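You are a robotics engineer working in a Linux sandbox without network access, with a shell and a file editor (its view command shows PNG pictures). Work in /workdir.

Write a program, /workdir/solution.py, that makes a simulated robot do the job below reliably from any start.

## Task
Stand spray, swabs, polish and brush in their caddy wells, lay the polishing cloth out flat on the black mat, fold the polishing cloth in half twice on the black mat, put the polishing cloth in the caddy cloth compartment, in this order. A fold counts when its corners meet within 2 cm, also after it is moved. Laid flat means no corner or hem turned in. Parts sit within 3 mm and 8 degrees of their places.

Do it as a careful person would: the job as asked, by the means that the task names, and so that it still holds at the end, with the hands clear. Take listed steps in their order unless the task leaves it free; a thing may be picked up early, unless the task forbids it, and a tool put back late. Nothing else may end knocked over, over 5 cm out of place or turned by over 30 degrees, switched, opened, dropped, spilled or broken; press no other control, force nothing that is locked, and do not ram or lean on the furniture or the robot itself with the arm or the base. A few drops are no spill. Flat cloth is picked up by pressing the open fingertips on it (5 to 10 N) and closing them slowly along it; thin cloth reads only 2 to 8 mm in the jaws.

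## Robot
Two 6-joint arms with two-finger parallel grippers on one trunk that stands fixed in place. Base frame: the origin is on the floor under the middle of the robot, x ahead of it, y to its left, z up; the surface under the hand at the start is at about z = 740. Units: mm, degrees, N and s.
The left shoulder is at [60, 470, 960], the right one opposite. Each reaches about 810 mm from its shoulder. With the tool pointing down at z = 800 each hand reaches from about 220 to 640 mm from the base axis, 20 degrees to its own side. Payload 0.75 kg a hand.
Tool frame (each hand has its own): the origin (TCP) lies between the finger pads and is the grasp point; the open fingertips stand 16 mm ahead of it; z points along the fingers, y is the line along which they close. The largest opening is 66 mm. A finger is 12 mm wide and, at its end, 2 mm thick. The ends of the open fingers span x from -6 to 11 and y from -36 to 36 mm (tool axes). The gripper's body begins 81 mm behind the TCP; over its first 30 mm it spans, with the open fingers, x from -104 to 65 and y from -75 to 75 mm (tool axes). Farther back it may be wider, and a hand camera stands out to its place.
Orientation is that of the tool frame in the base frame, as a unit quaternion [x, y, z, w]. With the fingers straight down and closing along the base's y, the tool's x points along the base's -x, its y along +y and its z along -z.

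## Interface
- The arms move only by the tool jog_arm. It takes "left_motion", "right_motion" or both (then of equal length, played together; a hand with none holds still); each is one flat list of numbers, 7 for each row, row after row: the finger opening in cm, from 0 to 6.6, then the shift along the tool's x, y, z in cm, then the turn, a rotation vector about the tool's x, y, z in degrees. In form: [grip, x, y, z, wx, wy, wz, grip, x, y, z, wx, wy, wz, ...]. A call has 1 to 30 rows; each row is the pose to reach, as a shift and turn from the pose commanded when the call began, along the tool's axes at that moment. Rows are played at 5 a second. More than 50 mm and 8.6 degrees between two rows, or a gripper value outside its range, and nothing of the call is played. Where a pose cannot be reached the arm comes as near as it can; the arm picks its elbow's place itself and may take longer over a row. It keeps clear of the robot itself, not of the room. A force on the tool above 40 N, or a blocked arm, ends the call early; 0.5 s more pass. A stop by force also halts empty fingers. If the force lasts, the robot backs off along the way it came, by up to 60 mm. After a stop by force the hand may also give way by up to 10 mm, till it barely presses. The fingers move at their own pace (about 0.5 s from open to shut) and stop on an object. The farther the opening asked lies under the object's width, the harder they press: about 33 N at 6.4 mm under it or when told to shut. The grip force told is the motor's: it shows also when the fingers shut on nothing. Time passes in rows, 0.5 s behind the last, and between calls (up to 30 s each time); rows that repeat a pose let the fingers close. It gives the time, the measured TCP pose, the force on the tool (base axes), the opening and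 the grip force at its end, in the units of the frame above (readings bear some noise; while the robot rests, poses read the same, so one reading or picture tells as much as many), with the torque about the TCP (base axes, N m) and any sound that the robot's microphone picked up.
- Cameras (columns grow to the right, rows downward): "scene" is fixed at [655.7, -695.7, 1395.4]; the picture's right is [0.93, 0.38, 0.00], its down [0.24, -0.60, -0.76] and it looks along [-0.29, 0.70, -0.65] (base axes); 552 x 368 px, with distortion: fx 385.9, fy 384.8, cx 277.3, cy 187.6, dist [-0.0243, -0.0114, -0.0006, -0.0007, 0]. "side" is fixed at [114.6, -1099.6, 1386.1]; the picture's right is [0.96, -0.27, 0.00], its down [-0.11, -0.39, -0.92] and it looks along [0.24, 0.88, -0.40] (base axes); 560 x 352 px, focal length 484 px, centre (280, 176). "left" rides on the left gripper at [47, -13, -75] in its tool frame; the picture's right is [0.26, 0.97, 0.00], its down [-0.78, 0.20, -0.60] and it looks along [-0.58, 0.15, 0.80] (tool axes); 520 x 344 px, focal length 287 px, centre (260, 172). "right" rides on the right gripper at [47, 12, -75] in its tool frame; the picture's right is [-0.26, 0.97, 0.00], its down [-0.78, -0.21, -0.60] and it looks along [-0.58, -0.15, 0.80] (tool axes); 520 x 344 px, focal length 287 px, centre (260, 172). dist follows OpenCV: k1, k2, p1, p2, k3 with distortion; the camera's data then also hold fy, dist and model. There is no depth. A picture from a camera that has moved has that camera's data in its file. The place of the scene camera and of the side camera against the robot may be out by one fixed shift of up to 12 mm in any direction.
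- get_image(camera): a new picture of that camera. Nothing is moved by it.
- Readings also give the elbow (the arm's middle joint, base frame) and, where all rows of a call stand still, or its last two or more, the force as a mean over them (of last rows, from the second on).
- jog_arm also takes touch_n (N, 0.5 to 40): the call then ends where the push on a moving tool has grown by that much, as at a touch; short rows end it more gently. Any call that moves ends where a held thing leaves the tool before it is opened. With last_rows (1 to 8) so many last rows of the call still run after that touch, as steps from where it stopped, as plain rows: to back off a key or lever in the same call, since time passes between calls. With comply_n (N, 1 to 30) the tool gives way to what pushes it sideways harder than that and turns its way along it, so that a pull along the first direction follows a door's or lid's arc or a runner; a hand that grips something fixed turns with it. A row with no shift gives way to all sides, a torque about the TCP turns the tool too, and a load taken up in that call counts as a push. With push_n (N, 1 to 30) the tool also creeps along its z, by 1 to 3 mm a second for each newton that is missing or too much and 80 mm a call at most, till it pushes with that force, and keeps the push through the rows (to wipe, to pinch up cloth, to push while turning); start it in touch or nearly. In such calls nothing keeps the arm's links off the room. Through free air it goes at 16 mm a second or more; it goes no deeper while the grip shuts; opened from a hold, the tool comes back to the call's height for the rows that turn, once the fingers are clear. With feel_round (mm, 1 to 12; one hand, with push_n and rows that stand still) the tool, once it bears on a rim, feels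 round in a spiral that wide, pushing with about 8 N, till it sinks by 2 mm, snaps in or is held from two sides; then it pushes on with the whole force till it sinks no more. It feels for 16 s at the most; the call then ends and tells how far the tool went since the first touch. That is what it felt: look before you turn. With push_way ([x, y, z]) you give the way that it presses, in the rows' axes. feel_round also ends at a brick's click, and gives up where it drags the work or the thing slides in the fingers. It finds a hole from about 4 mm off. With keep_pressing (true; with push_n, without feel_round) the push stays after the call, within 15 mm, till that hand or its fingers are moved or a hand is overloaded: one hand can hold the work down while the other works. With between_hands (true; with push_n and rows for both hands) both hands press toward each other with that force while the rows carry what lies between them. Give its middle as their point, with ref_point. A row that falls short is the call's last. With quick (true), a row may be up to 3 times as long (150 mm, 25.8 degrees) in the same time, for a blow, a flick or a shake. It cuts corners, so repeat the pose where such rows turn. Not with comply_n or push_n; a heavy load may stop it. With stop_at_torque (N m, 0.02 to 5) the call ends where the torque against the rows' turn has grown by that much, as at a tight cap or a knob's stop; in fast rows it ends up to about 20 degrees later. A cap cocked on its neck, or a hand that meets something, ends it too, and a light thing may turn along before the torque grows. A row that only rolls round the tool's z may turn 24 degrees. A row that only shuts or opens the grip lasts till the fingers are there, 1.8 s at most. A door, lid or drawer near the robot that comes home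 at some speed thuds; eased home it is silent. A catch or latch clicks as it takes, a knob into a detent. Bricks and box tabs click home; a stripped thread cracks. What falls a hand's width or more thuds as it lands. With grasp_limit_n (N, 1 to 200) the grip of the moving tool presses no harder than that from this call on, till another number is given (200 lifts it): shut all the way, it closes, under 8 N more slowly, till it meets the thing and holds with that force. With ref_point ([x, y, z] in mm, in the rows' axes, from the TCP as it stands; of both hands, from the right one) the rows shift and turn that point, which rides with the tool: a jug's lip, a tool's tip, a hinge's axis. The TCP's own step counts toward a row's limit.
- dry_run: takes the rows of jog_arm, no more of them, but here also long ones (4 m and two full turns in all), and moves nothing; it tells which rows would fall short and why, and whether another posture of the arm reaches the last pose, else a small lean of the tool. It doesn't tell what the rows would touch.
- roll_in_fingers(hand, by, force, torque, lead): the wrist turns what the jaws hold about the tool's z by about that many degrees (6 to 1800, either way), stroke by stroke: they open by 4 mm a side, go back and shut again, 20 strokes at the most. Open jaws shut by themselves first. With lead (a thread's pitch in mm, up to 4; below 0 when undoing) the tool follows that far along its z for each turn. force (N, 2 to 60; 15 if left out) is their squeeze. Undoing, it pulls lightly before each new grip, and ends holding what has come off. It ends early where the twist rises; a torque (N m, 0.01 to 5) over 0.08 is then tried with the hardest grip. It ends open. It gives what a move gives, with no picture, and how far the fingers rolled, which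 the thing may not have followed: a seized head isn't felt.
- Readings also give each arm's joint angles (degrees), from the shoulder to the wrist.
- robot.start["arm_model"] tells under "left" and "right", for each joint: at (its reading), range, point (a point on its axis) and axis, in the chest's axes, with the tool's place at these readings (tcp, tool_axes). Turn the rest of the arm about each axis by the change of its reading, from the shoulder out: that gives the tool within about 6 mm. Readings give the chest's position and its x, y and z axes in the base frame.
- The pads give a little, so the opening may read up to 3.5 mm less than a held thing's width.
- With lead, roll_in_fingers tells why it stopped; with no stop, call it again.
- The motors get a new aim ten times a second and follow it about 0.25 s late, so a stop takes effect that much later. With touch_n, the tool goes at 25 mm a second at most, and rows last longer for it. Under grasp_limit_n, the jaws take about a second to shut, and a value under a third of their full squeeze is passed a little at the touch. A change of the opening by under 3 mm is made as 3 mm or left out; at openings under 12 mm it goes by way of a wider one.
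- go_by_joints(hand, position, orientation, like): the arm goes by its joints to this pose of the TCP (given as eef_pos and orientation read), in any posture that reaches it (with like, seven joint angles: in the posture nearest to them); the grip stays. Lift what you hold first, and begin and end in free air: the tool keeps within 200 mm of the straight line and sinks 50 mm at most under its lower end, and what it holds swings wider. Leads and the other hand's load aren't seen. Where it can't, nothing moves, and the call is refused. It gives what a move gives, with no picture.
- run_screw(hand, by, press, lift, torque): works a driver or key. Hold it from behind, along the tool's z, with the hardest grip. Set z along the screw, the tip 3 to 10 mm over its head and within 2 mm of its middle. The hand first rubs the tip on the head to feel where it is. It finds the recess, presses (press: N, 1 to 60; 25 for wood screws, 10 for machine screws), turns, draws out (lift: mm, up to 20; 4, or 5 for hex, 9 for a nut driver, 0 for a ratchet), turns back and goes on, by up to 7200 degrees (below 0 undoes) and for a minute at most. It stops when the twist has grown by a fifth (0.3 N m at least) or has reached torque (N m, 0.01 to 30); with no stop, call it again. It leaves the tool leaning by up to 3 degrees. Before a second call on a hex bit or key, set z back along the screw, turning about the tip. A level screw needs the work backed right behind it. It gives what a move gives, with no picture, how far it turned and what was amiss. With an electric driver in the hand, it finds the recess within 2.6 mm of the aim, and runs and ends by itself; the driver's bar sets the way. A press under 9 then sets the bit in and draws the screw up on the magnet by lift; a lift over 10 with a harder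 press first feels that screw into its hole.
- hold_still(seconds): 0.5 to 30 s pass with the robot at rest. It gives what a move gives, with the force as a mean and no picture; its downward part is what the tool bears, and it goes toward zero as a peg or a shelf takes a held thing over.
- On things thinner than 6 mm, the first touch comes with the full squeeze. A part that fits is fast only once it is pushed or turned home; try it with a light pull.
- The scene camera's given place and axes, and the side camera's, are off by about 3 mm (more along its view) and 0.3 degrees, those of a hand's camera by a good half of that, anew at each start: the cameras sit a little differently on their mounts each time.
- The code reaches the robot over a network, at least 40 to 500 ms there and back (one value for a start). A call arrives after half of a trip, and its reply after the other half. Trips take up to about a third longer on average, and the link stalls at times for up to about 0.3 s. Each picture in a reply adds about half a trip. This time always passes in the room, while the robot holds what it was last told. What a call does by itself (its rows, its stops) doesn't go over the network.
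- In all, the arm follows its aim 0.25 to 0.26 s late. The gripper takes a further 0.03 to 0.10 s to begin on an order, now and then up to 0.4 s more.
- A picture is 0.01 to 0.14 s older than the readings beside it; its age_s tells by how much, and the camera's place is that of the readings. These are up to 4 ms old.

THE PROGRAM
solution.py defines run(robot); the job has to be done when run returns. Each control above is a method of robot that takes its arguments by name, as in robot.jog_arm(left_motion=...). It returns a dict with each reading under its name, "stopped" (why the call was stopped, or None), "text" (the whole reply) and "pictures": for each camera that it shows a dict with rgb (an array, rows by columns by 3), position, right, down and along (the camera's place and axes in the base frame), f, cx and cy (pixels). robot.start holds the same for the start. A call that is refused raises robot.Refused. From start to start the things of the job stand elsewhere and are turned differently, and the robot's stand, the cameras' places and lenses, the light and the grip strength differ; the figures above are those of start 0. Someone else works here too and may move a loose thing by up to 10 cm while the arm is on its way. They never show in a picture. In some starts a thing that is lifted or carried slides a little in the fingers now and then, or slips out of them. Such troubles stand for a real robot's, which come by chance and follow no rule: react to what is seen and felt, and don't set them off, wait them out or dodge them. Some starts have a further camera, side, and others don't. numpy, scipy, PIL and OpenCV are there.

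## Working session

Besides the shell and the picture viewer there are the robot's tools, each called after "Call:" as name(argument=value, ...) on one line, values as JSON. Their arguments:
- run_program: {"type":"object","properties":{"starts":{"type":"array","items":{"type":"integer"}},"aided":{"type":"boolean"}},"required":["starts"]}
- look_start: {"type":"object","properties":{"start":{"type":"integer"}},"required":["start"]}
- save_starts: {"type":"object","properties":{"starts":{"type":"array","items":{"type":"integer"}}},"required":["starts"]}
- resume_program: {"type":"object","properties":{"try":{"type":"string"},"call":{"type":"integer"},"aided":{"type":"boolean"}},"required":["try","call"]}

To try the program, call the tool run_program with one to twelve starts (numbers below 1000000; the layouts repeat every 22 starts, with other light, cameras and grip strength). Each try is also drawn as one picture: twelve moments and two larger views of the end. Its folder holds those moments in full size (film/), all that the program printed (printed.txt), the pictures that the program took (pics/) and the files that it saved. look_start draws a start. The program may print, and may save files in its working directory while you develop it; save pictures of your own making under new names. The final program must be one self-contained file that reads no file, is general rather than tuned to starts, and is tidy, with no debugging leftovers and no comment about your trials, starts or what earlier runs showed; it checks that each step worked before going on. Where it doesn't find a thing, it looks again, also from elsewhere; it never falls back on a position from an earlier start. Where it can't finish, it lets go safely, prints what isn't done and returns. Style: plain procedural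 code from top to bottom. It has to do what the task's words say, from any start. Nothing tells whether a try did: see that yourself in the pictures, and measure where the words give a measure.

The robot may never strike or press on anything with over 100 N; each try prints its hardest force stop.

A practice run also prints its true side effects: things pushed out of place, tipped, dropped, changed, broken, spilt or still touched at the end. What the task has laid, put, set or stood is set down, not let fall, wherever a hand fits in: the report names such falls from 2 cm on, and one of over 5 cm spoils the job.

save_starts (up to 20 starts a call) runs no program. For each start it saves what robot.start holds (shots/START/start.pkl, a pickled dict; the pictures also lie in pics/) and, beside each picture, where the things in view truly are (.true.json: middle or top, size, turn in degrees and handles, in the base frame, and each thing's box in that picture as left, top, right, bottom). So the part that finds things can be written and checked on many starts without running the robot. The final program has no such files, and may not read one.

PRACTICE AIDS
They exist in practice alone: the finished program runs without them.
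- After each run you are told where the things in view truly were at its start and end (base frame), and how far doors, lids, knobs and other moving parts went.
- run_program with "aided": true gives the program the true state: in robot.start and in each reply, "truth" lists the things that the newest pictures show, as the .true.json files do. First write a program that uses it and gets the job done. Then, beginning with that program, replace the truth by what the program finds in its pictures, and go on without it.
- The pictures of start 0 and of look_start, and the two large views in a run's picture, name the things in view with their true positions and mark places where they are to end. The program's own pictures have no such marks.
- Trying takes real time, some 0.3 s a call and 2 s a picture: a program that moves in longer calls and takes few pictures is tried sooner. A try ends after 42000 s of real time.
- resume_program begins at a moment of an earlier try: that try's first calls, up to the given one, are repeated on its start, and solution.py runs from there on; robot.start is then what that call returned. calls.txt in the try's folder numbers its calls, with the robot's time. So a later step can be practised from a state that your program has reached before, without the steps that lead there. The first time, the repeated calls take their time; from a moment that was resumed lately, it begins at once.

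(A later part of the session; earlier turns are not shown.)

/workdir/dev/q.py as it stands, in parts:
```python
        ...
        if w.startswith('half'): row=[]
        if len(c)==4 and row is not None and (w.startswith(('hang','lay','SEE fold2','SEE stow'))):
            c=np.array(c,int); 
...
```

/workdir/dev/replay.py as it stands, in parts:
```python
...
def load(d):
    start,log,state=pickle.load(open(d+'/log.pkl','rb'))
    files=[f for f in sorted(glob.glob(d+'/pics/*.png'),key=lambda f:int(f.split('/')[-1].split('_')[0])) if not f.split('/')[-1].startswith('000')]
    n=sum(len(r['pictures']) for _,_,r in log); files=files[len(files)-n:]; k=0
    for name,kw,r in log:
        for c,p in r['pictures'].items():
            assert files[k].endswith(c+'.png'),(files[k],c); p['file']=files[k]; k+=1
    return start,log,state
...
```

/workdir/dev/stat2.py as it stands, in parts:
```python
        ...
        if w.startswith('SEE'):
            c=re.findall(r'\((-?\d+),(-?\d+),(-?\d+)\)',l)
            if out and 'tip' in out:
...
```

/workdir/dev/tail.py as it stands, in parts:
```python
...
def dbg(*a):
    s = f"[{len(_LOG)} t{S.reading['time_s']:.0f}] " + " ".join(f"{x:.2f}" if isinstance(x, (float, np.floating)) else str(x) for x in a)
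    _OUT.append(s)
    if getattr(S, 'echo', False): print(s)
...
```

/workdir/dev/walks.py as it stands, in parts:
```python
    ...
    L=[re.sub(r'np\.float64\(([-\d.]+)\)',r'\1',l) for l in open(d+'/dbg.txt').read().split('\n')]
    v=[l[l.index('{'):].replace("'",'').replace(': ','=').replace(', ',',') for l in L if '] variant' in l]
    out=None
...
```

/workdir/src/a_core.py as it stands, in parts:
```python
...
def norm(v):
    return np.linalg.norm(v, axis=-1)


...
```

```bash
cd /workdir && cat dev/rolls.py; python3 dev/rolls.py runs/044_* runs/045_* runs/046_* runs/047_* 2>&1 | cut -c1-170 | head -70
```

```text
"""rolls.py rundirs: true roll/lean of the hands at hang and lay of fold 2"""
import sys,re,numpy as np
sys.path.insert(0,'/workdir/dev'); from replay import *
G={}; exec(open('/workdir/dev/sol_044.py').read(),G); S=G['S']
for d in sorted(sys.argv[1:]):
    T=open(d+'/dbg.txt').read()
    if '] half' not in T: continue
    _,log,st=load(d); S.x=st['x']; T=T[T.index('] half'):]; out=d[-3:]+' mat%s'%np.round(G['frame']('mat')*[1,1,57.3])
    for m in list(re.finditer(r"\[(\d+) t\d+\] (hang|lay)",T))[:2]:
        S.reading=[r for n,_,r in log[:int(m[1])] if 'left_eef_pos' in r][-1]
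        for h in ('left','right'):
            p,a=G['pose'](h); t=p+16*a[:,2]; out+=' | %s %s (%d,%d,%d) roll %.2f lean %.2f'%(m[2],h[0],t[0],t[1],t[2]-740,np.arctan2(-a[0,2],-a[2,2]),np.arcsin(a[1,2]))
    print(out)
371 mat[458. -93.  -6.] | hang l (209,12,169) roll 0.66 lean -0.52 | hang r (211,-109,159) roll 0.67 lean -0.01 | lay l (400,16,22) roll 0.48 lean -0.50 | lay r (404,-104
372 mat[ 485. -101.   -3.] | hang l (229,10,169) roll 0.67 lean -0.45 | hang r (230,-112,162) roll 0.67 lean -0.01 | lay l (419,14,21) roll 0.47 lean -0.44 | lay r (425,-
374 mat[480. -75.  -3.] | hang l (223,13,167) roll 0.67 lean -0.44 | hang r (227,-113,162) roll 0.66 lean -0.01 | lay l (414,16,21) roll 0.47 lean -0.43 | lay r (418,-109
379 mat[418. -41.  -1.] | hang l (205,9,167) roll 0.66 lean -0.45 | hang r (210,-119,159) roll 0.67 lean -0.01 | lay l (398,12,21) roll 0.48 lean -0.43 | lay r (401,-112,
382 mat[493.   2.  -3.] | hang l (231,9,168) roll 0.67 lean -0.44 | hang r (233,-114,157) roll 0.66 lean -0.01 | lay l (424,13,21) roll 0.48 lean -0.43 | lay r (426,-107,
386 mat[ 473. -126.   -7.] | hang l (224,15,167) roll 0.67 lean -0.44 | hang r (226,-109,160) roll 0.67 lean -0.01 | lay l (416,18,22) roll 0.48 lean -0.43 | lay r (420,-
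395 mat[483. -94.  -5.] | hang l (228,15,167) roll 0.66 lean -0.50 | hang r (231,-113,161) roll 0.67 lean -0.02 | lay l (419,19,21) roll 0.47 lean -0.50 | lay r (425,-106
416 mat[ 485. -102.   -3.] | hang l (229,11,167) roll 0.67 lean -0.44 | hang r (231,-114,156) roll 0.66 lean -0.02 | lay l (423,14,21) roll 0.48 lean -0.44 | lay r (423,-
421 mat[504. -31.   4.] | hang l (245,6,167) roll 0.67 lean -0.45 | hang r (249,-126,160) roll 0.67 lean -0.02 | lay l (437,9,21) roll 0.40 lean -0.44 | lay r (441,-120,1
422 mat[485. -11.   7.] | hang l (230,2,167) roll 0.67 lean -0.44 | hang r (232,-127,160) roll 0.67 lean -0.01 | lay l (422,6,21) roll 0.44 lean -0.43 | lay r (426,-121,1
423 mat[418. -41.  -1.] | hang l (202,8,166) roll 0.67 lean -0.44 | hang r (206,-119,159) roll 0.67 lean -0.01 | lay l (396,14,20) roll 0.47 lean -0.44 | lay r (400,-111,
424 mat[ 498. -104.   -4.] | hang l (244,14,168) roll 0.67 lean -0.52 | hang r (247,-115,160) roll 0.66 lean -0.02 | lay l (435,16,22) roll 0.47 lean -0.51 | lay r (439,-
425 mat[492. -74.  -2.] | hang l (234,14,167) roll 0.67 lean -0.44 | hang r (238,-118,160) roll 0.67 lean -0.02 | lay l (427,16,22) roll 0.47 lean -0.44 | lay r (430,-112
427 mat[ 469. -108.   -3.] | hang l (214,14,166) roll 0.67 lean -0.51 | hang r (215,-115,159) roll 0.67 lean -0.02 | lay l (405,18,22) roll 0.48 lean -0.51 | lay r (409,-
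428 mat[ 437. -104.   -5.] | hang l (211,13,167) roll 0.66 lean -0.44 | hang r (213,-117,159) roll 0.67 lean -0.01 | lay l (403,16,21) roll 0.48 lean -0.44 | lay r (406,-
431 mat[485. -80.  -0.] | hang l (227,12,167) roll 0.67 lean -0.44 | hang r (230,-121,160) roll 0.66 lean -0.02 | lay l (418,14,22) roll 0.48 lean -0.44 | lay r (422,-115
432 mat[ 489. -110.   -3.] | hang l (235,14,166) roll 0.67 lean -0.44 | hang r (237,-116,160) roll 0.67 lean -0.02 | lay l (426,17,21) roll 0.48 lean -0.44 | lay r (430,-
437 mat[458. -94.  -6.] | hang l (209,15,169) roll 0.67 lean -0.52 | hang r (211,-112,160) roll 0.67 lean -0.02 | lay l (400,19,22) roll 0.48 lean -0.51 | lay r (404,-107
439 mat[482. -95.  -5.] | hang l (228,15,167) roll 0.67 lean -0.51 | hang r (232,-113,158) roll 0.66 lean -0.02 | lay l (421,19,23) roll 0.48 lean -0.51 | lay r (423,-106
794 mat[ 496. -126.   -6.] | hang l (240,14,172) roll 0.67 lean -0.45 | hang r (242,-115,161) roll 0.67 lean -0.02 | lay l (436,19,21) roll 0.43 lean -0.43 | lay r (440,-
795 mat[504. -31.   4.] | hang l (242,6,170) roll 0.67 lean -0.51 | hang r (247,-125,163) roll 0.66 lean -0.02 | lay l (439,10,22) roll 0.43 lean -0.51 | lay r (442,-118,
796 mat[485. -11.   7.] | hang l (224,3,170) roll 0.67 lean -0.44 | hang r (229,-129,164) roll 0.67 lean -0.02 | lay l (422,7,20) roll 0.48 lean -0.43 | lay r (426,-122,1
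798 mat[ 499. -103.   -4.] | hang l (239,14,171) roll 0.67 lean -0.51 | hang r (241,-109,165) roll 0.68 lean 0.36 | lay l (430,18,12) roll 0.49 lean -0.49 | lay r (434,-1
801 mat[ 469. -107.   -3.] | hang l (208,13,171) roll 0.67 lean -0.52 | hang r (211,-107,165) roll 0.68 lean 0.37 | lay l (404,17,23) roll 0.64 lean -0.51 | lay r (408,-1
803 mat[473. -88.  -3.] | hang l (209,12,169) roll 0.67 lean -0.44 | hang r (213,-110,164) roll 0.68 lean 0.36 | lay l (403,18,11) roll 0.57 lean -0.42 | lay r (409,-100,
806 mat[ 489. -110.   -3.] | hang l (229,13,169) roll 0.67 lean -0.44 | hang r (233,-117,162) roll 0.67 lean -0.01 | lay l (427,16,21) roll 0.48 lean -0.43 | lay r (431,-
816 mat[ 495. -125.   -6.] | hang l (240,16,171) roll 0.67 lean -0.44 | hang r (243,-114,162) roll 0.67 lean -0.01 | lay l (437,20,20) roll 0.43 lean -0.43 | lay r (440,-
817 mat[504. -31.   4.] | hang l (242,6,168) roll 0.67 lean -0.44 | hang r (244,-119,165) roll 0.68 lean 0.36 | lay l (437,8,19) roll 0.40 lean -0.43 | lay r (442,-111,21
820 mat[ 499. -103.   -4.] | hang l (239,15,170) roll 0.67 lean -0.51 | hang r (241,-109,164) roll 0.68 lean 0.36 | lay l (430,19,11) roll 0.50 lean -0.49 | lay r (434,-1
825 mat[473. -88.  -3.] | hang l (210,14,170) roll 0.67 lean -0.44 | hang r (212,-109,165) roll 0.68 lean 0.36 | lay l (405,19,12) roll 0.57 lean -0.42 | lay r (410,-101,
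836 mat[480. -75.  -3.] | hang l (217,14,167) roll 0.67 lean -0.44 | hang r (222,-112,165) roll 0.68 lean 0.36 | lay l (412,19,13) roll 0.53 lean -0.42 | lay r (417,-103,
837 mat[492. -77.  -4.] | hang l (230,14,170) roll 0.67 lean -0.44 | hang r (235,-111,167) roll 0.68 lean 0.36 | lay l (426,19,22) roll 0.48 lean -0.43 | lay r (430,-103,
843 mat[492. -74.  -2.] | hang l (229,12,168) roll 0.66 lean -0.44 | hang r (234,-110,165) roll 0.68 lean 0.36 | lay l (426,16,21) roll 0.48 lean -0.43 | lay r (429,-104,
844 mat[493.   2.  -3.] | hang l (226,13,169) roll 0.67 lean -0.43 | hang r (229,-111,165) roll 0.67 lean 0.37 | lay l (419,18,12) roll 0.49 lean -0.43 | lay r (425,-103,
846 mat[ 438. -104.   -5.] | hang l (205,14,170) roll 0.67 lean -0.45 | hang r (209,-111,161) roll 0.68 lean 0.36 | lay l (401,16,22) roll 0.60 lean -0.43 | lay r (405,-1
848 mat[ 473. -125.   -7.] | hang l (218,19,173) roll 0.67 lean -0.44 | hang r (221,-108,164) roll 0.67 lean 0.36 | lay l (412,22,19) roll 0.56 lean -0.44 | lay r (419,-1
851 mat[487. -85.  -1.] | hang l (223,11,169) roll 0.67 lean -0.44 | hang r (227,-113,166) roll 0.68 lean 0.36 | lay l (419,15,21) roll 0.52 lean -0.43 | lay r (424,-106,
852 mat[506. -46.   4.] | hang l (241,6,171) roll 0.67 lean -0.44 | hang r (243,-119,164) roll 0.69 lean 0.36 | lay l (438,10,22) roll 0.40 lean -0.43 | lay r (442,-111,2
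853 mat[ 477. -118.   -4.] | hang l (217,15,171) roll 0.67 lean -0.45 | hang r (218,-108,165) roll 0.68 lean 0.36 | lay l (411,19,10) roll 0.53 lean -0.43 | lay r (416,-1
854 mat[488. -66.  -1.] | hang l (222,9,171) roll 0.67 lean -0.45 | hang r (226,-111,165) roll 0.68 lean 0.37 | lay l (416,14,10) roll 0.49 lean -0.42 | lay r (422,-104,1
855 mat[458. -95.  -6.] | hang l (204,15,170) roll 0.67 lean -0.51 | hang r (206,-107,163) roll 0.68 lean 0.36 | lay l (400,20,21) roll 0.67 lean -0.51 | lay r (405,-100,
856 mat[ 485. -101.   -3.] | hang l (224,12,172) roll 0.67 lean -0.45 | hang r (225,-110,162) roll 0.68 lean 0.36 | lay l (420,17,21) roll 0.52 lean -0.44 | lay r (423,-1
```

```bash
cd /workdir && python3 dev/stat2.py runs/046_* runs/047_* 2>&1 | cut -c1-220 | head -40; ls dev | tr '\n' ' '
```

```text
046_794  off-2.3 pro +4 L2.6 at-10.4 tip in-11 side +7 h28 hem-22 draw 2.4 lag-0.2 s39 | 3.3 at -3 lag 1.6 => e +2, +0 gap 9 D12  b  7.5(+0,+0) 4.5(-3,-0)
046_795  off+4.6 pro +6 L2.5 at-4.0 tip in -8 side +7 h27 hem-17 draw 3.5 lag 0.8 s45 | 4.5 at +3 lag 0.8 => e +2, +4 gap11 D15  b  5.5(+0,+1)
046_796  off-2.3 pro +4 L3.2 at-2.6 tip in-10 side +3 h27 hem-19 draw 7.0 lag-0.2 s51 | 4.2 at -3 lag 0.3 => e +2, +6 gap11 D16  b  3.5(+0,-0)
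046_798  off-4.8 pro +5 L3.0 at-2.5 tip in-11 side +1 h26 hem-20 draw 3.9 lag 0.7 s39 | 3.3 at -1 lag 2.6 => e +6, -4 gap 4 D14  b  5.5(+0,+0)
046_801  off+0.2 pro +4 L2.5 at-13.3 tip in -9 side +6 h26 hem-16 draw 2.9 lag 1.1 s51 | 3.5 at -9 lag 3.1 => e +2, +2 gap 7 D12  b  8.0(+0,-0) 3.5(-4,-0)
046_803  off+1.5 pro +5 L3.5 at-6.3 tip in -8 side +3 h26 hem-17 draw 4.0 lag 1.1 s39 | 3.0 at -4 lag 1.5 => e +3, -7 gap 7 D15  b  7.5(+0,+0) 4.5(-3,+0)
046_805  off-1.7 pro +2 L2.4 at-2.0 tip in-12 side +2 h27 hem-19 draw 5.3 lag 0.0 s45 | 3.1 at -2 lag 1.3 => slip  b  3.5(+0,+0)
046_806  off+3.9 pro +7 L3.4 at-4.7 tip in -8 side +6 h28 hem-16 draw 2.7 lag 2.8 s39 | 3.6 at -0 lag 7.2 => e -3, +4 gap17 D26  b  7.5(+0,+0) 4.5(-3,+0)
046_816  off+0.5 pro +4 L2.9 at-7.2 tip in-12 side +4 h27 hem-21 draw 5.4 lag 0.0 s39 | 3.5 at -8 lag 1.5 => e +6, -6 gap10 D21  b  6.0(+0,-0)
046_817  off-2.5 pro +4 L2.8 at-3.3 tip in-10 side +5 h28 hem-16 draw 5.7 lag 0.3 s45 | 3.1 at -0 lag 1.2 => e +1, +2 gap 8 D11  b  4.0(+0,-0)
046_820  off-2.1 pro +5 L3.0 at-5.0 tip in-12 side +3 h27 hem-16 draw 4.8 lag 0.6 s39 | 3.3 at -5 lag 0.7 => e +4, +0 gap 6 D11  b  4.0(+0,+0)
046_825  off-1.7 pro +3 L4.0 at-6.3 tip in-10 side +4 h27 hem-18 draw 5.3 lag 1.5 s39 | 4.3 at -2 lag 1.9 => e +6, -3 gap 3 D11  b  4.5(+0,+0)
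047_836  off+0.6 pro +4 L3.0 at-0.8 tip in-13 side +3 h27 hem-19 draw 6.4 lag-0.2 s46 | 3.0 at -4 lag 0.5 => e +4, +1 gap14 D18  b  2.5(+0,+0)
047_837  off-0.4 pro +4 L3.1 at-10.7 tip in-12 side +6 h27 hem-19 draw 6.8 lag 0.4 s39 | 4.4 at -7 lag 0.8 => e +6, -2 gap 6 D14  b  4.5(+0,+0)
047_843  off-1.5 pro +5 L3.0 at+0.2 tip in -9 side +2 h28 hem-22 draw 6.4 lag 0.4 s39 | 3.8 at +4 lag 1.4 => e +2, +2 gap 6 D10  b  6.0(+0,+0)
047_844  off+1.2 pro +5 L4.2 at-1.1 tip in -8 side +3 h27 hem-17 draw 4.2 lag 0.3 s69 | 6.5 at -1 lag 2.1 => e -5, +5 gap14 D25  b  1.0(+0,-0)
047_846  off+4.7 pro +5 L3.6 at-5.2 tip in -6 side +4 h27 hem-19 draw 2.3 lag 0.3 s51 | 2.9 at -2 lag 3.6 => e +4, -3 gap10 D18  b  6.5(+0,-0) 9.0(+1,-1) 4.0(-5,-2)
047_848  off-0.1 pro +4 L2.9 at-4.5 tip in-12 side +2 h29 hem-23 draw 6.7 lag 1.1 s39 | 4.6 at -6 lag 2.2 => e +5, +4 gap 6 D30  b  3.5(+0,-0)
047_851  off-0.2 pro +4 L2.9 at-6.0 tip in-10 side +6 h28 hem-22 draw 4.5 lag 0.3 s39 | 3.6 at -3 lag 0.7 => e +7, -6 gap 5 D15  b  6.5(+0,-0) 6.0(+1,-1)
047_852  off+3.5 pro +7 L2.9 at-4.6 tip in -3 side +3 h27 hem-19 draw 1.8 lag 2.2 s45 | 4.3 at +2 lag 6.7 => slip  b  7.5(+0,+0) 7.0(-3,-1) 2.0(-8,-2)
047_852  off+4.3 pro +4 L3.6 at-0.9 tip in -7 side +2 h28 hem-17 draw 7.7 lag 0.0 s45 | 3.6 at +0 lag 1.2 => e+12, +6 gap 9 D26  b  2.5(+0,-0)
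047_853  off+3.0 pro +3 L3.8 at-8.8 tip in -5 side +4 h28 hem-18 draw 2.2 lag 0.7 s39 | 3.8 at -5 lag 3.6 => e +8, -8 gap 7 D18  b  8.0(+0,+0) 5.0(-5,-0)
047_854  off-1.4 pro +5 L2.2 at-8.5 tip in -2 side +7 h28 hem-21 draw 1.5 lag 1.4 s45 | 3.5 at -1 lag 4.7 => e -0, -1 gap15 D19  b  7.0(+0,-0) 8.0(-1,-1) 0.5(-8,-1)
047_855  off+2.0 pro +5 L3.0 at-12.6 tip in-12 side +4 h28 hem-15 draw 5.6 lag-0.1 s51 | 4.0 at-11 lag 1.7 => e +2, -8 gap 4 D15  b  6.0(+0,+0)
047_856  off-1.2 pro +4 L4.0 at-12.5 tip in -6 side +5 h26 hem-21 draw 1.3 lag 1.8 s45 | 3.2 at -8 lag 1.3 => e +4, +4 gap11 D32  b  7.0(+0,+0) 8.0(-1,-1) 3.0(-6,-2)
b.sh b13.sh bak_a1.py bak_a_core_034.py bak_a_core_039.py bak_a_core_040.py bak_a_core_042.py bak_a_core_044.py bak_a_core_045.py bak_b1.py bak_b2.py bak_b_bottles_034.py bak_b_bottles_040.py bak_b_bottles_042.py bak_b_bottles_044.py bak_b_bottles_045.py bak_c_hands_019.py bak_c_hands_020.py bak_c_hands_027.py bak_c_hands_029.py bak_c_hands_030.py bak_c_hands_031.py bak_c_hands_032.py bak_c_hands_033.py bak_c_hands_034.py bak_c_hands_035.py bak_c_hands_036.py bak_c_hands_037.py bak_c_hands_038.py bak_c_hands_039.py bak_c_hands_040.py bak_c_hands_042.py bak_c_hands_043.py bak_c_hands_044.py bak_c_hands_045.py bak_c_see_034.py bak_c_see_039.py bak_c_see_040.py bak_c_see_042.py bak_c_see_044.py bak_c_see_045.py bak_d_cloth_019.py bak_d_cloth_020.py bak_d_cloth_027.py bak_d_cloth_029.py bak_d_cloth_030.py bak_d_cloth_031.py bak_d_cloth_032.py bak_d_cloth_033.py bak_d_cloth_034.py bak_d_cloth_035.py bak_d_cloth_036.py bak_d_cloth_038.py bak_d_cloth_039.py bak_d_cloth_040.py bak_d_cloth_042.py bak_d_cloth_043.py bak_d_cloth_044.py bak_d_cloth_045.py bak_h1.py bak_s1.py bak_z_main_040.py bak_z_main_042.py bak_z_main_044.py bak_z_main_045.py build.sh cal.pkl cal1.py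 cal2.pkl cal2.py common.py cx.py drawn.py e1.py e10.py e11.py e12.py e13.py e14.py e15.py e2.py e3.py e4.py e5.py e6.py e7.py e8.py e9.py e9t.py enh.py exp_base.py f1.py f2.py g2.py hang.py insets.py irons.py keys.py kin.py lastpics.py lays.py lobe.py m.sh mock.py mont.py names.py near.py orth2.py ortho.py pp.py q.py replay.py ridge.py rolls.py show.sh sol_044.py spine.py spine2.py st.py stat2.py sum.py sum11.py sum8.py t_after.py t_bot.py t_c3.py t_c3b.py t_c3c.py t_c3d.py t_c3e.py t_c3f.py t_col.py t_col2.py t_corner.py t_doubt.py t_drift.py t_held.py t_init.py t_jump.py t_left.py t_maps.py t_mock.py t_mock7.py t_mock8.py t_moved.py t_oor.py t_pinch.py t_policy.py t_prof.py t_pull.py t_reach.py t_reach1.py t_reach2.py t_roll.py t_search.py t_see.py t_shift.py t_single.py t_sm.py t_states.py t_tex.py t_wb.py tail.py v.py vis0.py walks.py 
```

```bash
cd /workdir && cat > dev/stows.py <<'EOF'
"""stows.py rundirs: change of the corner offsets by the stow"""
import sys,re,numpy as np
R=[]
for d in sorted(sys.argv[1:]):
    L=open(d+'/dbg.txt').read().split('\n'); c0=None
    for l in L:
        w=l[l.find(']')+2:]; c=re.findall(r'\((-?\d+),(-?\d+),(-?\d+)\)',l); c=np.array(c,int) if len(c)==4 else None
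        E=lambda c:np.r_[(c[1]+c[2]-c[0]-c[3])[:2]/2,(c[2]+c[3]-c[0]-c[1])[:2]/2,(c[0]+c[2]-c[1]-c[3])[:2]/2]
        D=lambda c:np.linalg.norm(c[:,None]-c,axis=-1).max()
        if w.startswith('SEE fold2') and c is not None: c0=c; info=' '.join(w.split()[3:5])+' '+w.split()[9]
        elif c0 is not None and w.startswith('route'): info+=' '+re.sub(r'\s+',' ',re.sub(r'\.\d?','',w[6:]))
        elif c0 is not None and w.startswith('shut'): info+=' '+w[5:]
        elif c0 is not None and w.startswith('lay'): info+=' '+w[4:].split(' top')[0]
        elif c0 is not None and w.startswith('SEE'):
            if w.startswith('SEE stow') and c is not None: R.append(((E(c)-E(c0))[1],'%s_%-4s e%+3.0f,%+3.0f g%+3.0f,%+3.0f t%+3.0f,%+3.0f'%(d[5:8],d.split('start')[-1],*E(c0))+' de%+3.0f,%+3.0f dg%+3.0f,%+3.0f dt%+3.0f,%+3.0f'%tuple(E(c)-E(c0))+' D%d>%d '%(D(c0),D(c))+info))
            c0=None
for r in sorted(R): print(r[1])
EOF
python3 dev/stows.py runs/04[4-7]_* | cut -c1-210
```

```text
047_854  e -0, -1 g+16, -8 t +2, -1 de +0,-11 dg -2, +1 dt -0, +2 D19>23 163x154 S145,139,160,142 top24 [ -70 -277 -60 -40 63 29 ] [ 6 37 3] [2.2] 1.90 D16,15,15,11,24,13
046_794  e +2, +0 g +9, -6 t -1, +2 de -0,-10 dg -2, +0 dt -0, +2 D12>17 159x153 S145,144,153,146 top16 [ -72 -217 -60 -40 63 29 ] [16 34 2] [3.0] 2.90 D12,7,15,6,17,8
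047_851  e +7, -6 g +5, -4 t +0, +2 de -2,-10 dg +0, -0 dt +0, -0 D15>22 157x157 S151,145,151,144 top20 [ -68 -248 -60 -40 63 29 ] [14 37 3] [2.4] 2.40 D7,6,20,15,22,13
045_432  e +8, -5 g+10, -3 t -4, +2 de -2, -9 dg -2, -3 dt +0, +2 D20>25 159x155 S148,142,154,144 top20 [ -64 -228 -50 -40 63 29 ] [11 33 4] [2.9] 2.80 D16,9,24,9,25,12
047_843  e +2, +2 g +6, -3 t +2, +1 de -0, -9 dg -0, -1 dt -2, +0 D10>13 160x155 S152,144,155,144 top27 [ -71 -260 -60 -40 63 29 ] [13 37 3] [3.0] 3.00 D7,8,11,5,13,7
047_852  e+12, +6 g +9,-16 t +7,+10 de -8, -9 dg +3, +5 dt -7, -4 D26>21 165x153 S154,128,160,141 top26 [ -66 -291 -60 -40 63 29 ] [ 6 38 4] [2.9] 2.60 D19,12,11,7,21,12
046_795  e +2, +4 g+11, -8 t -1, +2 de +0, -8 dg -3, +0 dt -1, +2 D15>15 163x155 S153,132,159,144 top24 [ -62 -306 -60 -40 63 29 ] [ 4 39 4] [3.5] 3.20 D15,8,10,2,15,10
046_796  e +2, +6 g+12, -6 t -2, +2 de -2, -8 dg -4, -2 dt -0, +2 D16>14 159x156 S150,139,155,144 top17 [ -62 -328 -70 -40 63 29 ] [-0 41 3] [4.8] 2.90 D14,9,8,2,12,11
046_816  e +6, -6 g+10, -7 t -6, +3 de +0, -8 dg -4, -0 dt +2, +0 D21>26 157x157 S148,145,152,146 top17 [ -72 -216 -50 -40 63 29 ] [16 32 4] [3.2] 3.20 D16,6,23,12,27,9
045_439  e +2, +0 g+10, -6 t -4, +2 de +0, -8 dg -2, -0 dt -2, +2 D16>17 160x154 S148,142,156,144 top17 [ -71 -247 -60 -40 63 29 ] [ 9 35 3 ] [3.1] 2.90 D15,6,11,5,15,7
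046_817  e +1, +2 g +8, -4 t +1, +0 de +0, -7 dg -1, -1 dt -1, +0 D11>13 161x156 S143,148,155,143 top23 [ -61 -306 -60 -40 63 29 ] [ 8 40 5] [2.8] 2.50 D7,9,7,5,11,7
044_416  e +2, +2 g+13, -6 t -3, -0 de +0, -6 dg -3, -2 dt +1, +4 D17>17 162x154 S149,137,156,143 top18 [ -71 -238 -60 -40 63 29 ] [11 35 2] [3.4] 3.10 D17,11,10,2,18,10
045_424  e -3, +3 g+10, -8 t +3, -1 de +0, -6 dg -2, +0 dt -2, +2 D18>13 159x157 S145,145,154,145 top22 [ -73 -236 -60 -40 63 29 ] [11 34 2] [3.4] 3.20 D10,12,9,4,12,13
045_437  e +0, +3 g +9, -6 t +1, +1 de -1, -6 dg -2, -2 dt -1, +2 D13>12 159x155 S144,148,153,145 top22 [ -62 -251 -60 -40 63 29 ] [12 38 4] [2.4] 2.40 D12,10,8,2,13,11
047_846  e +4, -3 g+10, -4 t +6, -1 de +2, -6 dg -2, +2 dt -4, +0 D18>18 164x153 S143,145,159,142 top22 [ -50 -231 -50 -40 63 29 ] [17 38 7 ] [2.9] 2.90 D6,11,15,13,19,11
046_825  e +6, -3 g +4, -2 t +0, +1 de -2, -6 dg +1, -2 dt +0, +0 D11>15 155x155 S150,147,149,145 top16 [ -71 -253 -60 -40 63 29 ] [17 37 3] [3.3] 3.30 D6,9,14,9,15,9
045_427  e+12, +2 g+18, -6 t-12, +0 de-12, -5 dg-14, +2 dt+13, +1 D30>13 155x154 S148,143,151,146 top19 [ -62 -231 -50 -40 63 29 ] [13 35 5] [3.4] 3.20 D6,8,12,4,9,12
044_371  e +5, -5 g +8, -5 t -3, +0 de -1, -4 dg -2, -0 dt +1, +2 D16>18 160x153 S148,141,158,145 top21 [ -66 -246 -60 -40 63 29 ] [16 37 4] [3.0] 2.80 D10,6,13,8,18,6
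045_422  e -0, +3 g +6, -3 t +2, +2 de -0, -4 dg -2, +0 dt -0, +0 D11>8 157x156 S144,151,152,146 top14 [ -59 -331 -70 -40 63 29 ] [ 1 42 3] [4.2] 3.90 D5,6,9,2,5,8
045_423  e +7, -8 g+11, -6 t -4, +4 de -0, -4 dg -2, -1 dt -0, +1 D23>24 159x158 S147,141,153,146 top21 [ -23 -296 -50 -60 63 29 ] [13 45 12 ] [3.0] 2.80 D18,7,22,7,24,9
046_806  e -3, +4 g+17,-10 t +4, -4 de -0, -4 dg -2, -1 dt -0, +1 D26>24 164x160 S143,145,161,143 top20 [ -67 -230 -50 -40 63 29 ] [ 8 32 4] [2.8] 2.60 D13,24,14,3,16,24
047_848  e +5, +4 g +6,-19 t +1,+11 de +0, -4 dg -1, +1 dt -1, +1 D30>30 159x153 S150,149,146,143 top23 [ -75 -213 -60 -40 63 29 ] [19 34 2] [3.6] 3.40 D30,11,15,13,20,20
046_803  e +3, -7 g +7, -4 t +2, +3 de +0, -3 dg -1, +1 dt -1, +0 D15>16 158x160 S151,155,145,142 top18 [ -67 -257 -60 -40 63 29 ] [13 37 4 ] [3.2] 3.20 D8,7,15,7,15,10
047_837  e +6, -2 g +6, -5 t -0, +1 de -4, -3 dg -2, -1 dt -0, +0 D14>13 158x153 S149,144,154,144 top19 [ -73 -261 -60 -40 63 29 ] [17 37 3] [3.1] 2.70 D9,8,10,5,14,5
047_853  e +8, -8 g +8, -2 t +4, +0 de -2, -3 dg -0, +1 dt -2, +0 D18>18 160x159 S149,144,152,144 top22 [ -76 -223 -60 -40 63 29 ] [14 33 2] [3.1] 2.80 D4,11,17,13,18,14
047_856  e +4, +4 g+11,-18 t -3,+12 de -1, -3 dg -2, -2 dt -1, +3 D32>36 159x154 S150,144,147,144 top20 [ -73 -241 -60 -40 63 29 ] [12 35 2] [3.1] 3.10 D37,8,15,15,23,21
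044_382  e -0, +8 g +8, -7 t +0, +3 de -1, -2 dg -1, +0 dt -2, +0 D17>15 157x157 S150,140,150,142 top24 [ -68 -345 -70 -40 63 29 ] [13 42 3] [2.6] 2.60 D12,8,5,8,6,14
045_425  e +4, -1 g +5, -3 t -1, +2 de -2, -2 dg -0, +0 dt +0, +0 D10>11 157x153 S151,147,152,147 top13 [ -68 -263 -60 -40 63 29 ] [12 37 4 ] [3.6] 3.20 D7,6,11,3,9,9
045_428  e +2, +0 g+12, -6 t -2, +0 de -2, -2 dg -2, -4 dt +0, +0 D15>15 160x153 S149,137,156,146 top16 [ -44 -236 -40 -40 63 29 ] [15 37 9] [3.3] 3.30 D15,11,6,2,16,11
044_374  e -1, -1 g +8, -4 t +1, +1 de +0, -2 dg -2, -1 dt +0, +1 D11>10 158x154 S148,144,155,146 top15 [ -65 -264 -60 -40 63 29 ] [ 8 37 3] [3.7] 3.40 D8,8,8,3,9,9
047_836  e +4, +1 g+14, -6 t -2, +3 de -4, -2 dg -5, -1 dt +1, -1 D18>14 162x153 S150,137,158,143 top20 [ -72 -263 -60 -40 63 29 ] [14 37 3] [3.0] 3.00 D12,11,8,2,12,13
047_844  e -5, +5 g+14, -4 t+11, -1 de -2, -2 dg -2, +0 dt -2, +0 D25>20 157x158 S146,150,152,141 top23 [ -72 -344 -70 -40 63 29 ] [12 41 3] [3.0] 3.00 D6,20,15,3,6,19
046_801  e +2, +2 g +8, -4 t +2, +0 de -2, +0 dg -1, +2 dt +0, +0 D12>12 158x154 S146,148,152,143 top16 [ -70 -240 -60 -40 63 29 ] [ 6 34 2] [3.0] 3.00 D5,11,11,3,5,13
046_820  e +4, +0 g +6, -3 t -2, +3 de -4, +0 dg -0, -3 dt +2, -1 D11>11 155x154 S143,146,149,146 top20 [ -75 -236 -60 -40 63 29 ] [20 36 3] [3.0] 2.60 D10,9,9,3,8,10
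047_855  e +2, -8 g +4, -6 t +2, -2 de +0, +0 dg +1, -1 dt -1, +0 D15>16 157x154 S148,149,146,144 top17 [ -64 -248 -60 -40 63 29 ] [16 38 4] [4.4] 2.40 D5,11,9,11,17,6
046_798  e +6, -4 g +4, -2 t +0, +4 de -4, +4 dg +2, -4 dt -0, -2 D14>10 154x154 S149,144,148,144 top19 [ -72 -235 -60 -40 63 29 ] [21 37 3] [3.0] 3.00 D10,7,9,3,10,9
```

```bash
cd /workdir && cat > dev/q2.py <<'EOF'
"""q2.py rundirs: e (upper-lower), g (inner-outer), t at hang, lay, fold 2, stow"""
import sys,re,numpy as np
A={}
E=lambda c:np.r_[(c[1]+c[2]-c[0]-c[3])/2,(c[2]+c[3]-c[0]-c[1])/2,np.linalg.norm(c[:,None]-c,axis=-1).max()]
for d in sorted(sys.argv[1:]):
    L=open(d+'/dbg.txt').read().split('\n'); row=None
    v=[l[l.index('{'):].replace("'",'').replace(': ','=').replace(', ',',') for l in L if '] variant' in l][0]
    for l in L:
        c=re.findall(r'\((-?\d+),(-?\d+),(-?\d+)\)',l); w=l[l.find(']')+2:]
        if w.startswith('half'):
            if row: break
            row=[]
        if len(c)==4 and row is not None and len(row)<4 and w.startswith(('hang','lay','SEE fold2','SEE stow')): row.append(E(np.array(c,int)))
    if row: A.setdefault(v,[]).append((d[5:8]+'_'+d.split('start')[-1],row+[np.full(7,np.nan)]*(4-len(row))))
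f=lambda row:' | '.join('e%+3.0f,%+3.0f,%+3.0f g%+3.0f,%+3.0f,%+3.0f D%2.0f'%tuple(r) for r in row)
for v,rows in A.items():
    print(v)
    for n,row in rows: print(' %-8s'%n,f(row))
    print(' median  ',f(np.nanmedian([r for _,r in rows],0)))
EOF
python3 dev/q2.py runs/04[5-7]_* | cut -c1-210
```

```text
{steps=16}
 045_421  e +8, -2, +0 g -4, -2,-16 D23 | e+10, +3, +3 g+16, -2, -4 D27 | e+10, +0, +2 g+17, -4, -4 D27 | e+nan,+nan,+nan g+nan,+nan,+nan Dnan
 045_422  e+26, +0, +8 g -4, -4, -8 D33 | e +0, +4, +4 g +6, -2, -2 D10 | e -0, +3, +4 g +6, -3, -2 D11 | e -1, -1, +5 g +4, -3, -2 D 9
 045_423  e+20,-10, -2 g -8, -7,-14 D32 | e +9, -5, +6 g+13, -5, -2 D24 | e +7, -8, +6 g+11, -6, -2 D23 | e +6,-12, +6 g +8, -7, -2 D25
 045_424  e+23, +4,+14 g -4,-10,-10 D39 | e -4, +3, +6 g+11, -5, -2 D19 | e -3, +3, +6 g+10, -8, -2 D19 | e -2, -4, +4 g +8, -8, -2 D14
 045_425  e+42, -3,+12 g -4, -5, -8 D49 | e +4, -0, +6 g +6, -2, -2 D10 | e +4, -1, +6 g +5, -3, -2 D11 | e +2, -4, +6 g +4, -2, -3 D11
 045_427  e+26, +2,+13 g -5, -6, -7 D38 | e+11, +4, +6 g+18, -4, -4 D29 | e+12, +2, +6 g+18, -6, -4 D31 | e -0, -4, +8 g +4, -4, -3 D13
 045_428  e+30, -4, +9 g -4, -6, -9 D38 | e +3, +0, +4 g+13, -4, -2 D17 | e +2, +0, +4 g+12, -6, -2 D15 | e +1, -2, +3 g +9,-10, -1 D16
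 045_431  e+31, +6,+12 g -4,-10,-18 D48 | e +2, +8, +3 g+16, -3, -3 D20 | e +3, +8, +4 g+16, -5, -4 D20 | e+nan,+nan,+nan g+nan,+nan,+nan Dnan
 045_432  e+28, -6, +4 g -6, -8,-10 D37 | e +8, -2, +6 g+10, -3, -4 D20 | e +8, -5, +7 g+10, -3, -3 D20 | e +6,-14, +7 g +8, -6, -3 D25
 045_437  e+25, -2, +8 g -3, -8,-10 D34 | e -0, +4, +3 g+10, -4, -1 D15 | e +0, +3, +4 g +9, -6, -2 D14 | e -1, -4, +4 g +7, -8, -2 D13
 045_439  e+20, -3, +4 g -2,-10, -8 D26 | e +1, +2, +3 g+11, -6, -3 D16 | e +2, +0, +3 g+10, -6, -3 D16 | e +2, -8, +4 g +8, -6, -2 D18
 median   e+26, -2, +8 g -4, -7,-10 D37 | e +3, +3, +4 g+11, -4, -2 D19 | e +3, +0, +4 g+10, -6, -2 D19 | e +1, -4, +5 g +8, -6, -2 D14
{steps=16,h=[15,14,13,12],lifts=[12,0,0,0],open=36.0,hop=14,roll=0.5,rlean=0.0}
 046_794  e+21, +0, +8 g -2,-10,-11 D31 | e +4, +0, +4 g+10, -4, -2 D14 | e +2, +0, +4 g +9, -6, -2 D13 | e +2,-10, +6 g +8, -6, -2 D18
 median   e+21, +0, +8 g -2,-10,-11 D31 | e +4, +0, +4 g+10, -4, -2 D14 | e +2, +0, +4 g +9, -6, -2 D13 | e +2,-10, +6 g +8, -6, -2 D18
{steps=16,h=[15,15,15,15],lifts=[12,6,0,0],open=23.0,hop=4,roll=0.5,rlean=0.0}
 046_795  e+24, -3, +6 g -4, -9,-11 D33 | e +1, +4, +2 g+13, -8, -2 D18 | e +2, +4, +2 g+11, -8, -2 D16 | e +2, -4, +4 g +8, -8, -2 D16
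 046_806  e+28, +1,+12 g -7, -9,-16 D46 | e -4, +4, +8 g+20, -8, -4 D29 | e -3, +4, +6 g+17,-10, -3 D26 | e -4, +0, +6 g+16,-10, -4 D24
 median   e+26, -1, +9 g -6, -9,-14 D40 | e -2, +4, +5 g+16, -8, -4 D24 | e -0, +4, +4 g+14, -9, -3 D21 | e -1, -2, +5 g+12, -9, -3 D20
{steps=16,h=[15,15,14,13,13,13],lifts=[12,0,0,0,0,0],open=14.0,hop=0,roll=0.5,rlean=0.0}
 046_796  e+32, +1,+12 g -6, -8,-10 D44 | e +0, +6, +4 g+12, -4, -2 D17 | e +2, +6, +4 g+12, -6, -2 D17 | e +0, -3, +4 g +8, -8, -3 D15
 046_816  e+25, -8, +0 g -3,-10,-14 D32 | e+10, -5, +4 g+13, -5, -0 D25 | e +6, -6, +6 g+10, -7, -2 D22 | e +7,-14, +4 g +7, -8, -1 D26
 median   e+29, -4, +6 g -4, -9,-12 D38 | e +5, +1, +4 g+13, -5, -2 D21 | e +4, -0, +4 g+11, -7, -2 D19 | e +4, -9, +4 g +8, -8, -2 D21
{steps=16,h=[15,14,13,12],lifts=[12,0,0,0],open=36.0,hop=14,roll=0.8,rlean=-0.38}
 046_798  e+18, -3,+10 g -4, +0, -6 D27 | e +7, -2, +6 g +4, +0, -2 D15 | e +6, -4, +6 g +4, -2, -3 D15 | e +2, -1, +5 g +6, -6, -2 D11
 046_825  e+14, +0, +8 g +0, -0, -2 D22 | e +4, -2, +8 g +4, +0, -2 D14 | e +6, -3, +5 g +4, -2, -3 D11 | e +4, -9, +6 g +4, -4, -2 D16
 median   e+16, -1, +9 g -2, -0, -4 D25 | e +6, -2, +8 g +4, +0, -2 D14 | e +6, -4, +6 g +4, -2, -3 D13 | e +2, -5, +5 g +5, -5, -2 D13
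{steps=16,h=[15,15,15,15],lifts=[12,6,0,0],open=23.0,hop=4,roll=0.8,rlean=-0.38}
 046_801  e+36, -5, +9 g -6, -4, -8 D46 | e +1, +2, +7 g +8, -2, -5 D14 | e +2, +2, +6 g +8, -4, -3 D13 | e -0, +2, +6 g +6, -2, -4 D13
 046_817  e+22, +1,+12 g -5, -6, -8 D35 | e -0, +4, +4 g +8, -3, -2 D13 | e +1, +2, +4 g +8, -4, -2 D11 | e +1, -5, +4 g +7, -5, -2 D13
 median   e+29, -2,+11 g -6, -5, -8 D40 | e +0, +3, +6 g +8, -2, -4 D14 | e +1, +2, +5 g +8, -4, -2 D12 | e +0, -2, +6 g +7, -4, -2 D13
{steps=16,h=[15,15,14,13,13,13],lifts=[12,0,0,0,0,0],open=14.0,hop=0,roll=0.8,rlean=-0.38}
 046_803  e+14, +2,+14 g-10, -4,-11 D34 | e +2, -8, +6 g +6, -2, -2 D15 | e +3, -7, +6 g +7, -4, -2 D15 | e +3,-10, +6 g +6, -3, -2 D17
 046_820  e+20, -1,+14 g -6, -4,-10 D36 | e +3, +1, +8 g +7, -1, -1 D14 | e +4, +0, +5 g +6, -3, -3 D11 | e +0, +0, +5 g +6, -6, -3 D11
 median   e+17, +0,+14 g -8, -4,-10 D35 | e +2, -3, +7 g +6, -1, -2 D15 | e +4, -4, +6 g +6, -4, -3 D13 | e +2, -5, +6 g +6, -4, -3 D14
{steps=14,n=4,open=23.0}
 047_836  e+50, -3,+10 g -3,-10,-14 D60 | e +1, +1, +5 g+14, -2, -5 D17 | e +4, +1, +5 g+14, -6, -5 D19 | e +0, -1, +5 g +9, -7, -4 D14
 047_843  e+30, -6,+16 g -8, -6,-13 D49 | e +2, +4, +8 g +8, -2, -2 D13 | e +2, +2, +4 g +6, -3, -2 D10 | e +2, -7, +4 g +6, -4, -2 D14
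 047_846  e+20, +3,+15 g -2, -9,-14 D38 | e +2, -2, +4 g+10, -2, -2 D19 | e +4, -3, +4 g+10, -4, -3 D18 | e +6,-10, +6 g +8, -2, -2 D19
 047_851  e+16, -4, +8 g -4, -5, -8 D26 | e +8, -3,+10 g +6, -4, +0 D19 | e +7, -6, +5 g +5, -4, -2 D15 | e +5,-15, +6 g +5, -4, -1 D22
 047_853  e+21, -2,+10 g -4, -4,-10 D32 | e +8, -7, +8 g +8, -2, -4 D19 | e +8, -8, +6 g +8, -2, -4 D19 | e +5,-12, +8 g +7, -2, -3 D18
 047_855  e+20, -4,+12 g-12, -7,-10 D38 | e +4, -8, +6 g +6, -6, -2 D18 | e +2, -8, +6 g +4, -6, -2 D16 | e +2, -8, +4 g +5, -6, -2 D17
 median   e+20, -4,+11 g -4, -6,-12 D38 | e +4, -2, +7 g +8, -2, -2 D18 | e +4, -4, +5 g +7, -4, -3 D17 | e +4, -9, +6 g +6, -4, -2 D18
{steps=14,n=5,open=19.0}
 047_837  e+46, -8,+14 g -6, -9, -9 D56 | e +6, -0, +7 g+10, -4, -1 D17 | e +6, -2, +4 g +6, -5, -1 D14 | e +2, -5, +5 g +5, -6, -1 D14
 047_844  e+36, +8,+20 g +4,-10,-14 D54 | e -8, +5, +2 g+15, -1, -0 D26 | e -5, +5, +2 g+14, -4, +1 D25 | e -8, +4, +2 g+12, -4, +0 D20
 047_848  e+18, +6,+14 g -8, -9, -8 D37 | e -1, +6, +4 g+11,-18, -4 D28 | e +5, +4, +4 g +6,-19, -4 D30 | e +5, +0, +5 g +5,-18, -4 D30
 047_852  e+48, -0,+10 g -8,-14,-16 D64 | e +8,+10, +0 g+12,-14, -0 D27 | e+12, +6, +0 g +9,-16, -0 D26 | e +4, -3, +6 g+12,-11, -2 D22
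 047_854  e+40, -6, +9 g -2,-10,-15 D49 | e +0, -2, +4 g+17, -6, +2 D19 | e -0, -1, +4 g+16, -8, +2 D19 | e +0,-12, +4 g+13, -7, +2 D24
 047_856  e+32, -0,+12 g -6,-10,-10 D44 | e +0, +4, -0 g+12,-14, -0 D28 | e +4, +4, -0 g+11,-18, -0 D32 | e +3, +0, -0 g +9,-20, -0 D36
 median   e+38, -0,+13 g -6,-10,-12 D51 | e +0, +5, +3 g+12,-10, -0 D26 | e +4, +4, +3 g+10,-12, -0 D26 | e +2, -2, +4 g+10, -9, -1 D23
```

```bash
cd /workdir && cat dev/t_reach2.py | head -50; cat dev/replay.py | head -30; python3 - <<'EOF'
import json,glob
for k in range(22):
    t=json.load(open(glob.glob(f'/workdir/shots/{k}/pics/*scene*.true.json')[0]))
    t=t if isinstance(t,list) else t.get('things',t)
    for o in t:
        if 'mat' in o['name']: print(k,{a:b for a,b in o.items() if a in('top','middle','turn','turn_deg')},end='; ')
EOF
```

```text
import sys,pickle,numpy as np,glob,json
G={'dbg':lambda *a:0,'V':{}}; exec(''.join(open(f'src/{n}.py').read() for n in ('a_core','c_see','c_hands','d_cloth')),G); globals().update(G)
st,_=pickle.load(open('runs/039_start112/cp_4.pkl','rb')); vars(S).update(st)
for hand,xs,end in (('left',(300,320,340,360),(300,20)),('right',(540,560,580,600),(290,-250))):
  for y in (-40,-60,-80,-100):
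    print(hand,y,[[ (lambda o:int(np.degrees(o[0][1][2])) if o else None)(grip_options(hand,np.array([x,y*1.]),[a,a+np.pi],-1.55,np.array(end))) for a in (-0.12,1.45)] for x in xs])
"""exec-able helpers: load a run's log and replay a program against it"""
import pickle,glob,cv2,numpy as np,sys
class EndOfLog(BaseException): pass
def load(d):
    start,log,state=pickle.load(open(d+'/log.pkl','rb'))
    files=[f for f in sorted(glob.glob(d+'/pics/*.png'),key=lambda f:int(f.split('/')[-1].split('_')[0])) if not f.split('/')[-1].startswith('000')]
    n=sum(len(r['pictures']) for _,_,r in log); files=files[len(files)-n:]; k=0
    for name,kw,r in log:
        for c,p in r['pictures'].items():
            assert files[k].endswith(c+'.png'),(files[k],c); p['file']=files[k]; k+=1
    return start,log,state
def rgb(p):
    if 'rgb' not in p: p=dict(p,rgb=cv2.imread(p['file'])[...,::-1].copy())
    return p
class Replay:
    class Refused(Exception): pass
    def __init__(s,d,stop=None): s.start,s.log,s.state=load(d); s.i=0; s.stop=stop or len(s.log)
    def __getattr__(s,name):
        def call(**kw):
            if s.i>=s.stop: raise EndOfLog
            n,k,r=s.log[s.i]
            if n!=name or k.get('camera')!=kw.get('camera'): print('diverged at',s.i,n,name); raise EndOfLog
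            s.i+=1; return dict(r,pictures={c:rgb(p) for c,p in r['pictures'].items()})
        return call
def views_of(d,G,names=None,final=True,span=(0,10**9)):
    """yields (call number, view, reading, truth) using the run's final calibration"""
    start,log,state=load(d); S=G['S']; G['begin'](G['SimpleNamespace'](start=start))
    S.caddy_known=True
    for k in ('x','covariance','calibrated','balance'):
        if k in state: setattr(S,k,state[k])
0 {'top': [479.0, -76.0, 740.0]}; 1 {'top': [494.0, -73.0, 740.0]}; 2 {'top': [496.0, -123.0, 740.0]}; 3 {'top': [498.0, -31.0, 740.0]}; 4 {'top': [486.0, -12.0, 740.0]}; 5 {'top': [413.0, -41.0, 740.0]}; 6 {'top': [498.0, -100.0, 740.0]}; 7 {'top': [487.0, -75.0, 740.0]}; 8 {'top': [491.0, -1.0, 740.0]}; 9 {'top': [474.0, -100.0, 740.0]}; 10 {'top': [438.0, -108.0, 740.0]}; 11 {'top': [471.0, -85.0, 740.0]}; 12 {'top': [471.0, -124.0, 740.0]}; 13 {'top': [480.0, -79.0, 740.0]}; 14 {'top': [483.0, -109.0, 740.0]}; 15 {'top': [483.0, -83.0, 740.0]}; 16 {'top': [504.0, -48.0, 740.0]}; 17 {'top': [475.0, -112.0, 740.0]}; 18 {'top': [486.0, -63.0, 740.0]}; 19 {'top': [463.0, -87.0, 740.0]}; 20 {'top': [488.0, -94.0, 740.0]}; 21 {'top': [486.0, -85.0, 740.0]}; 
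```

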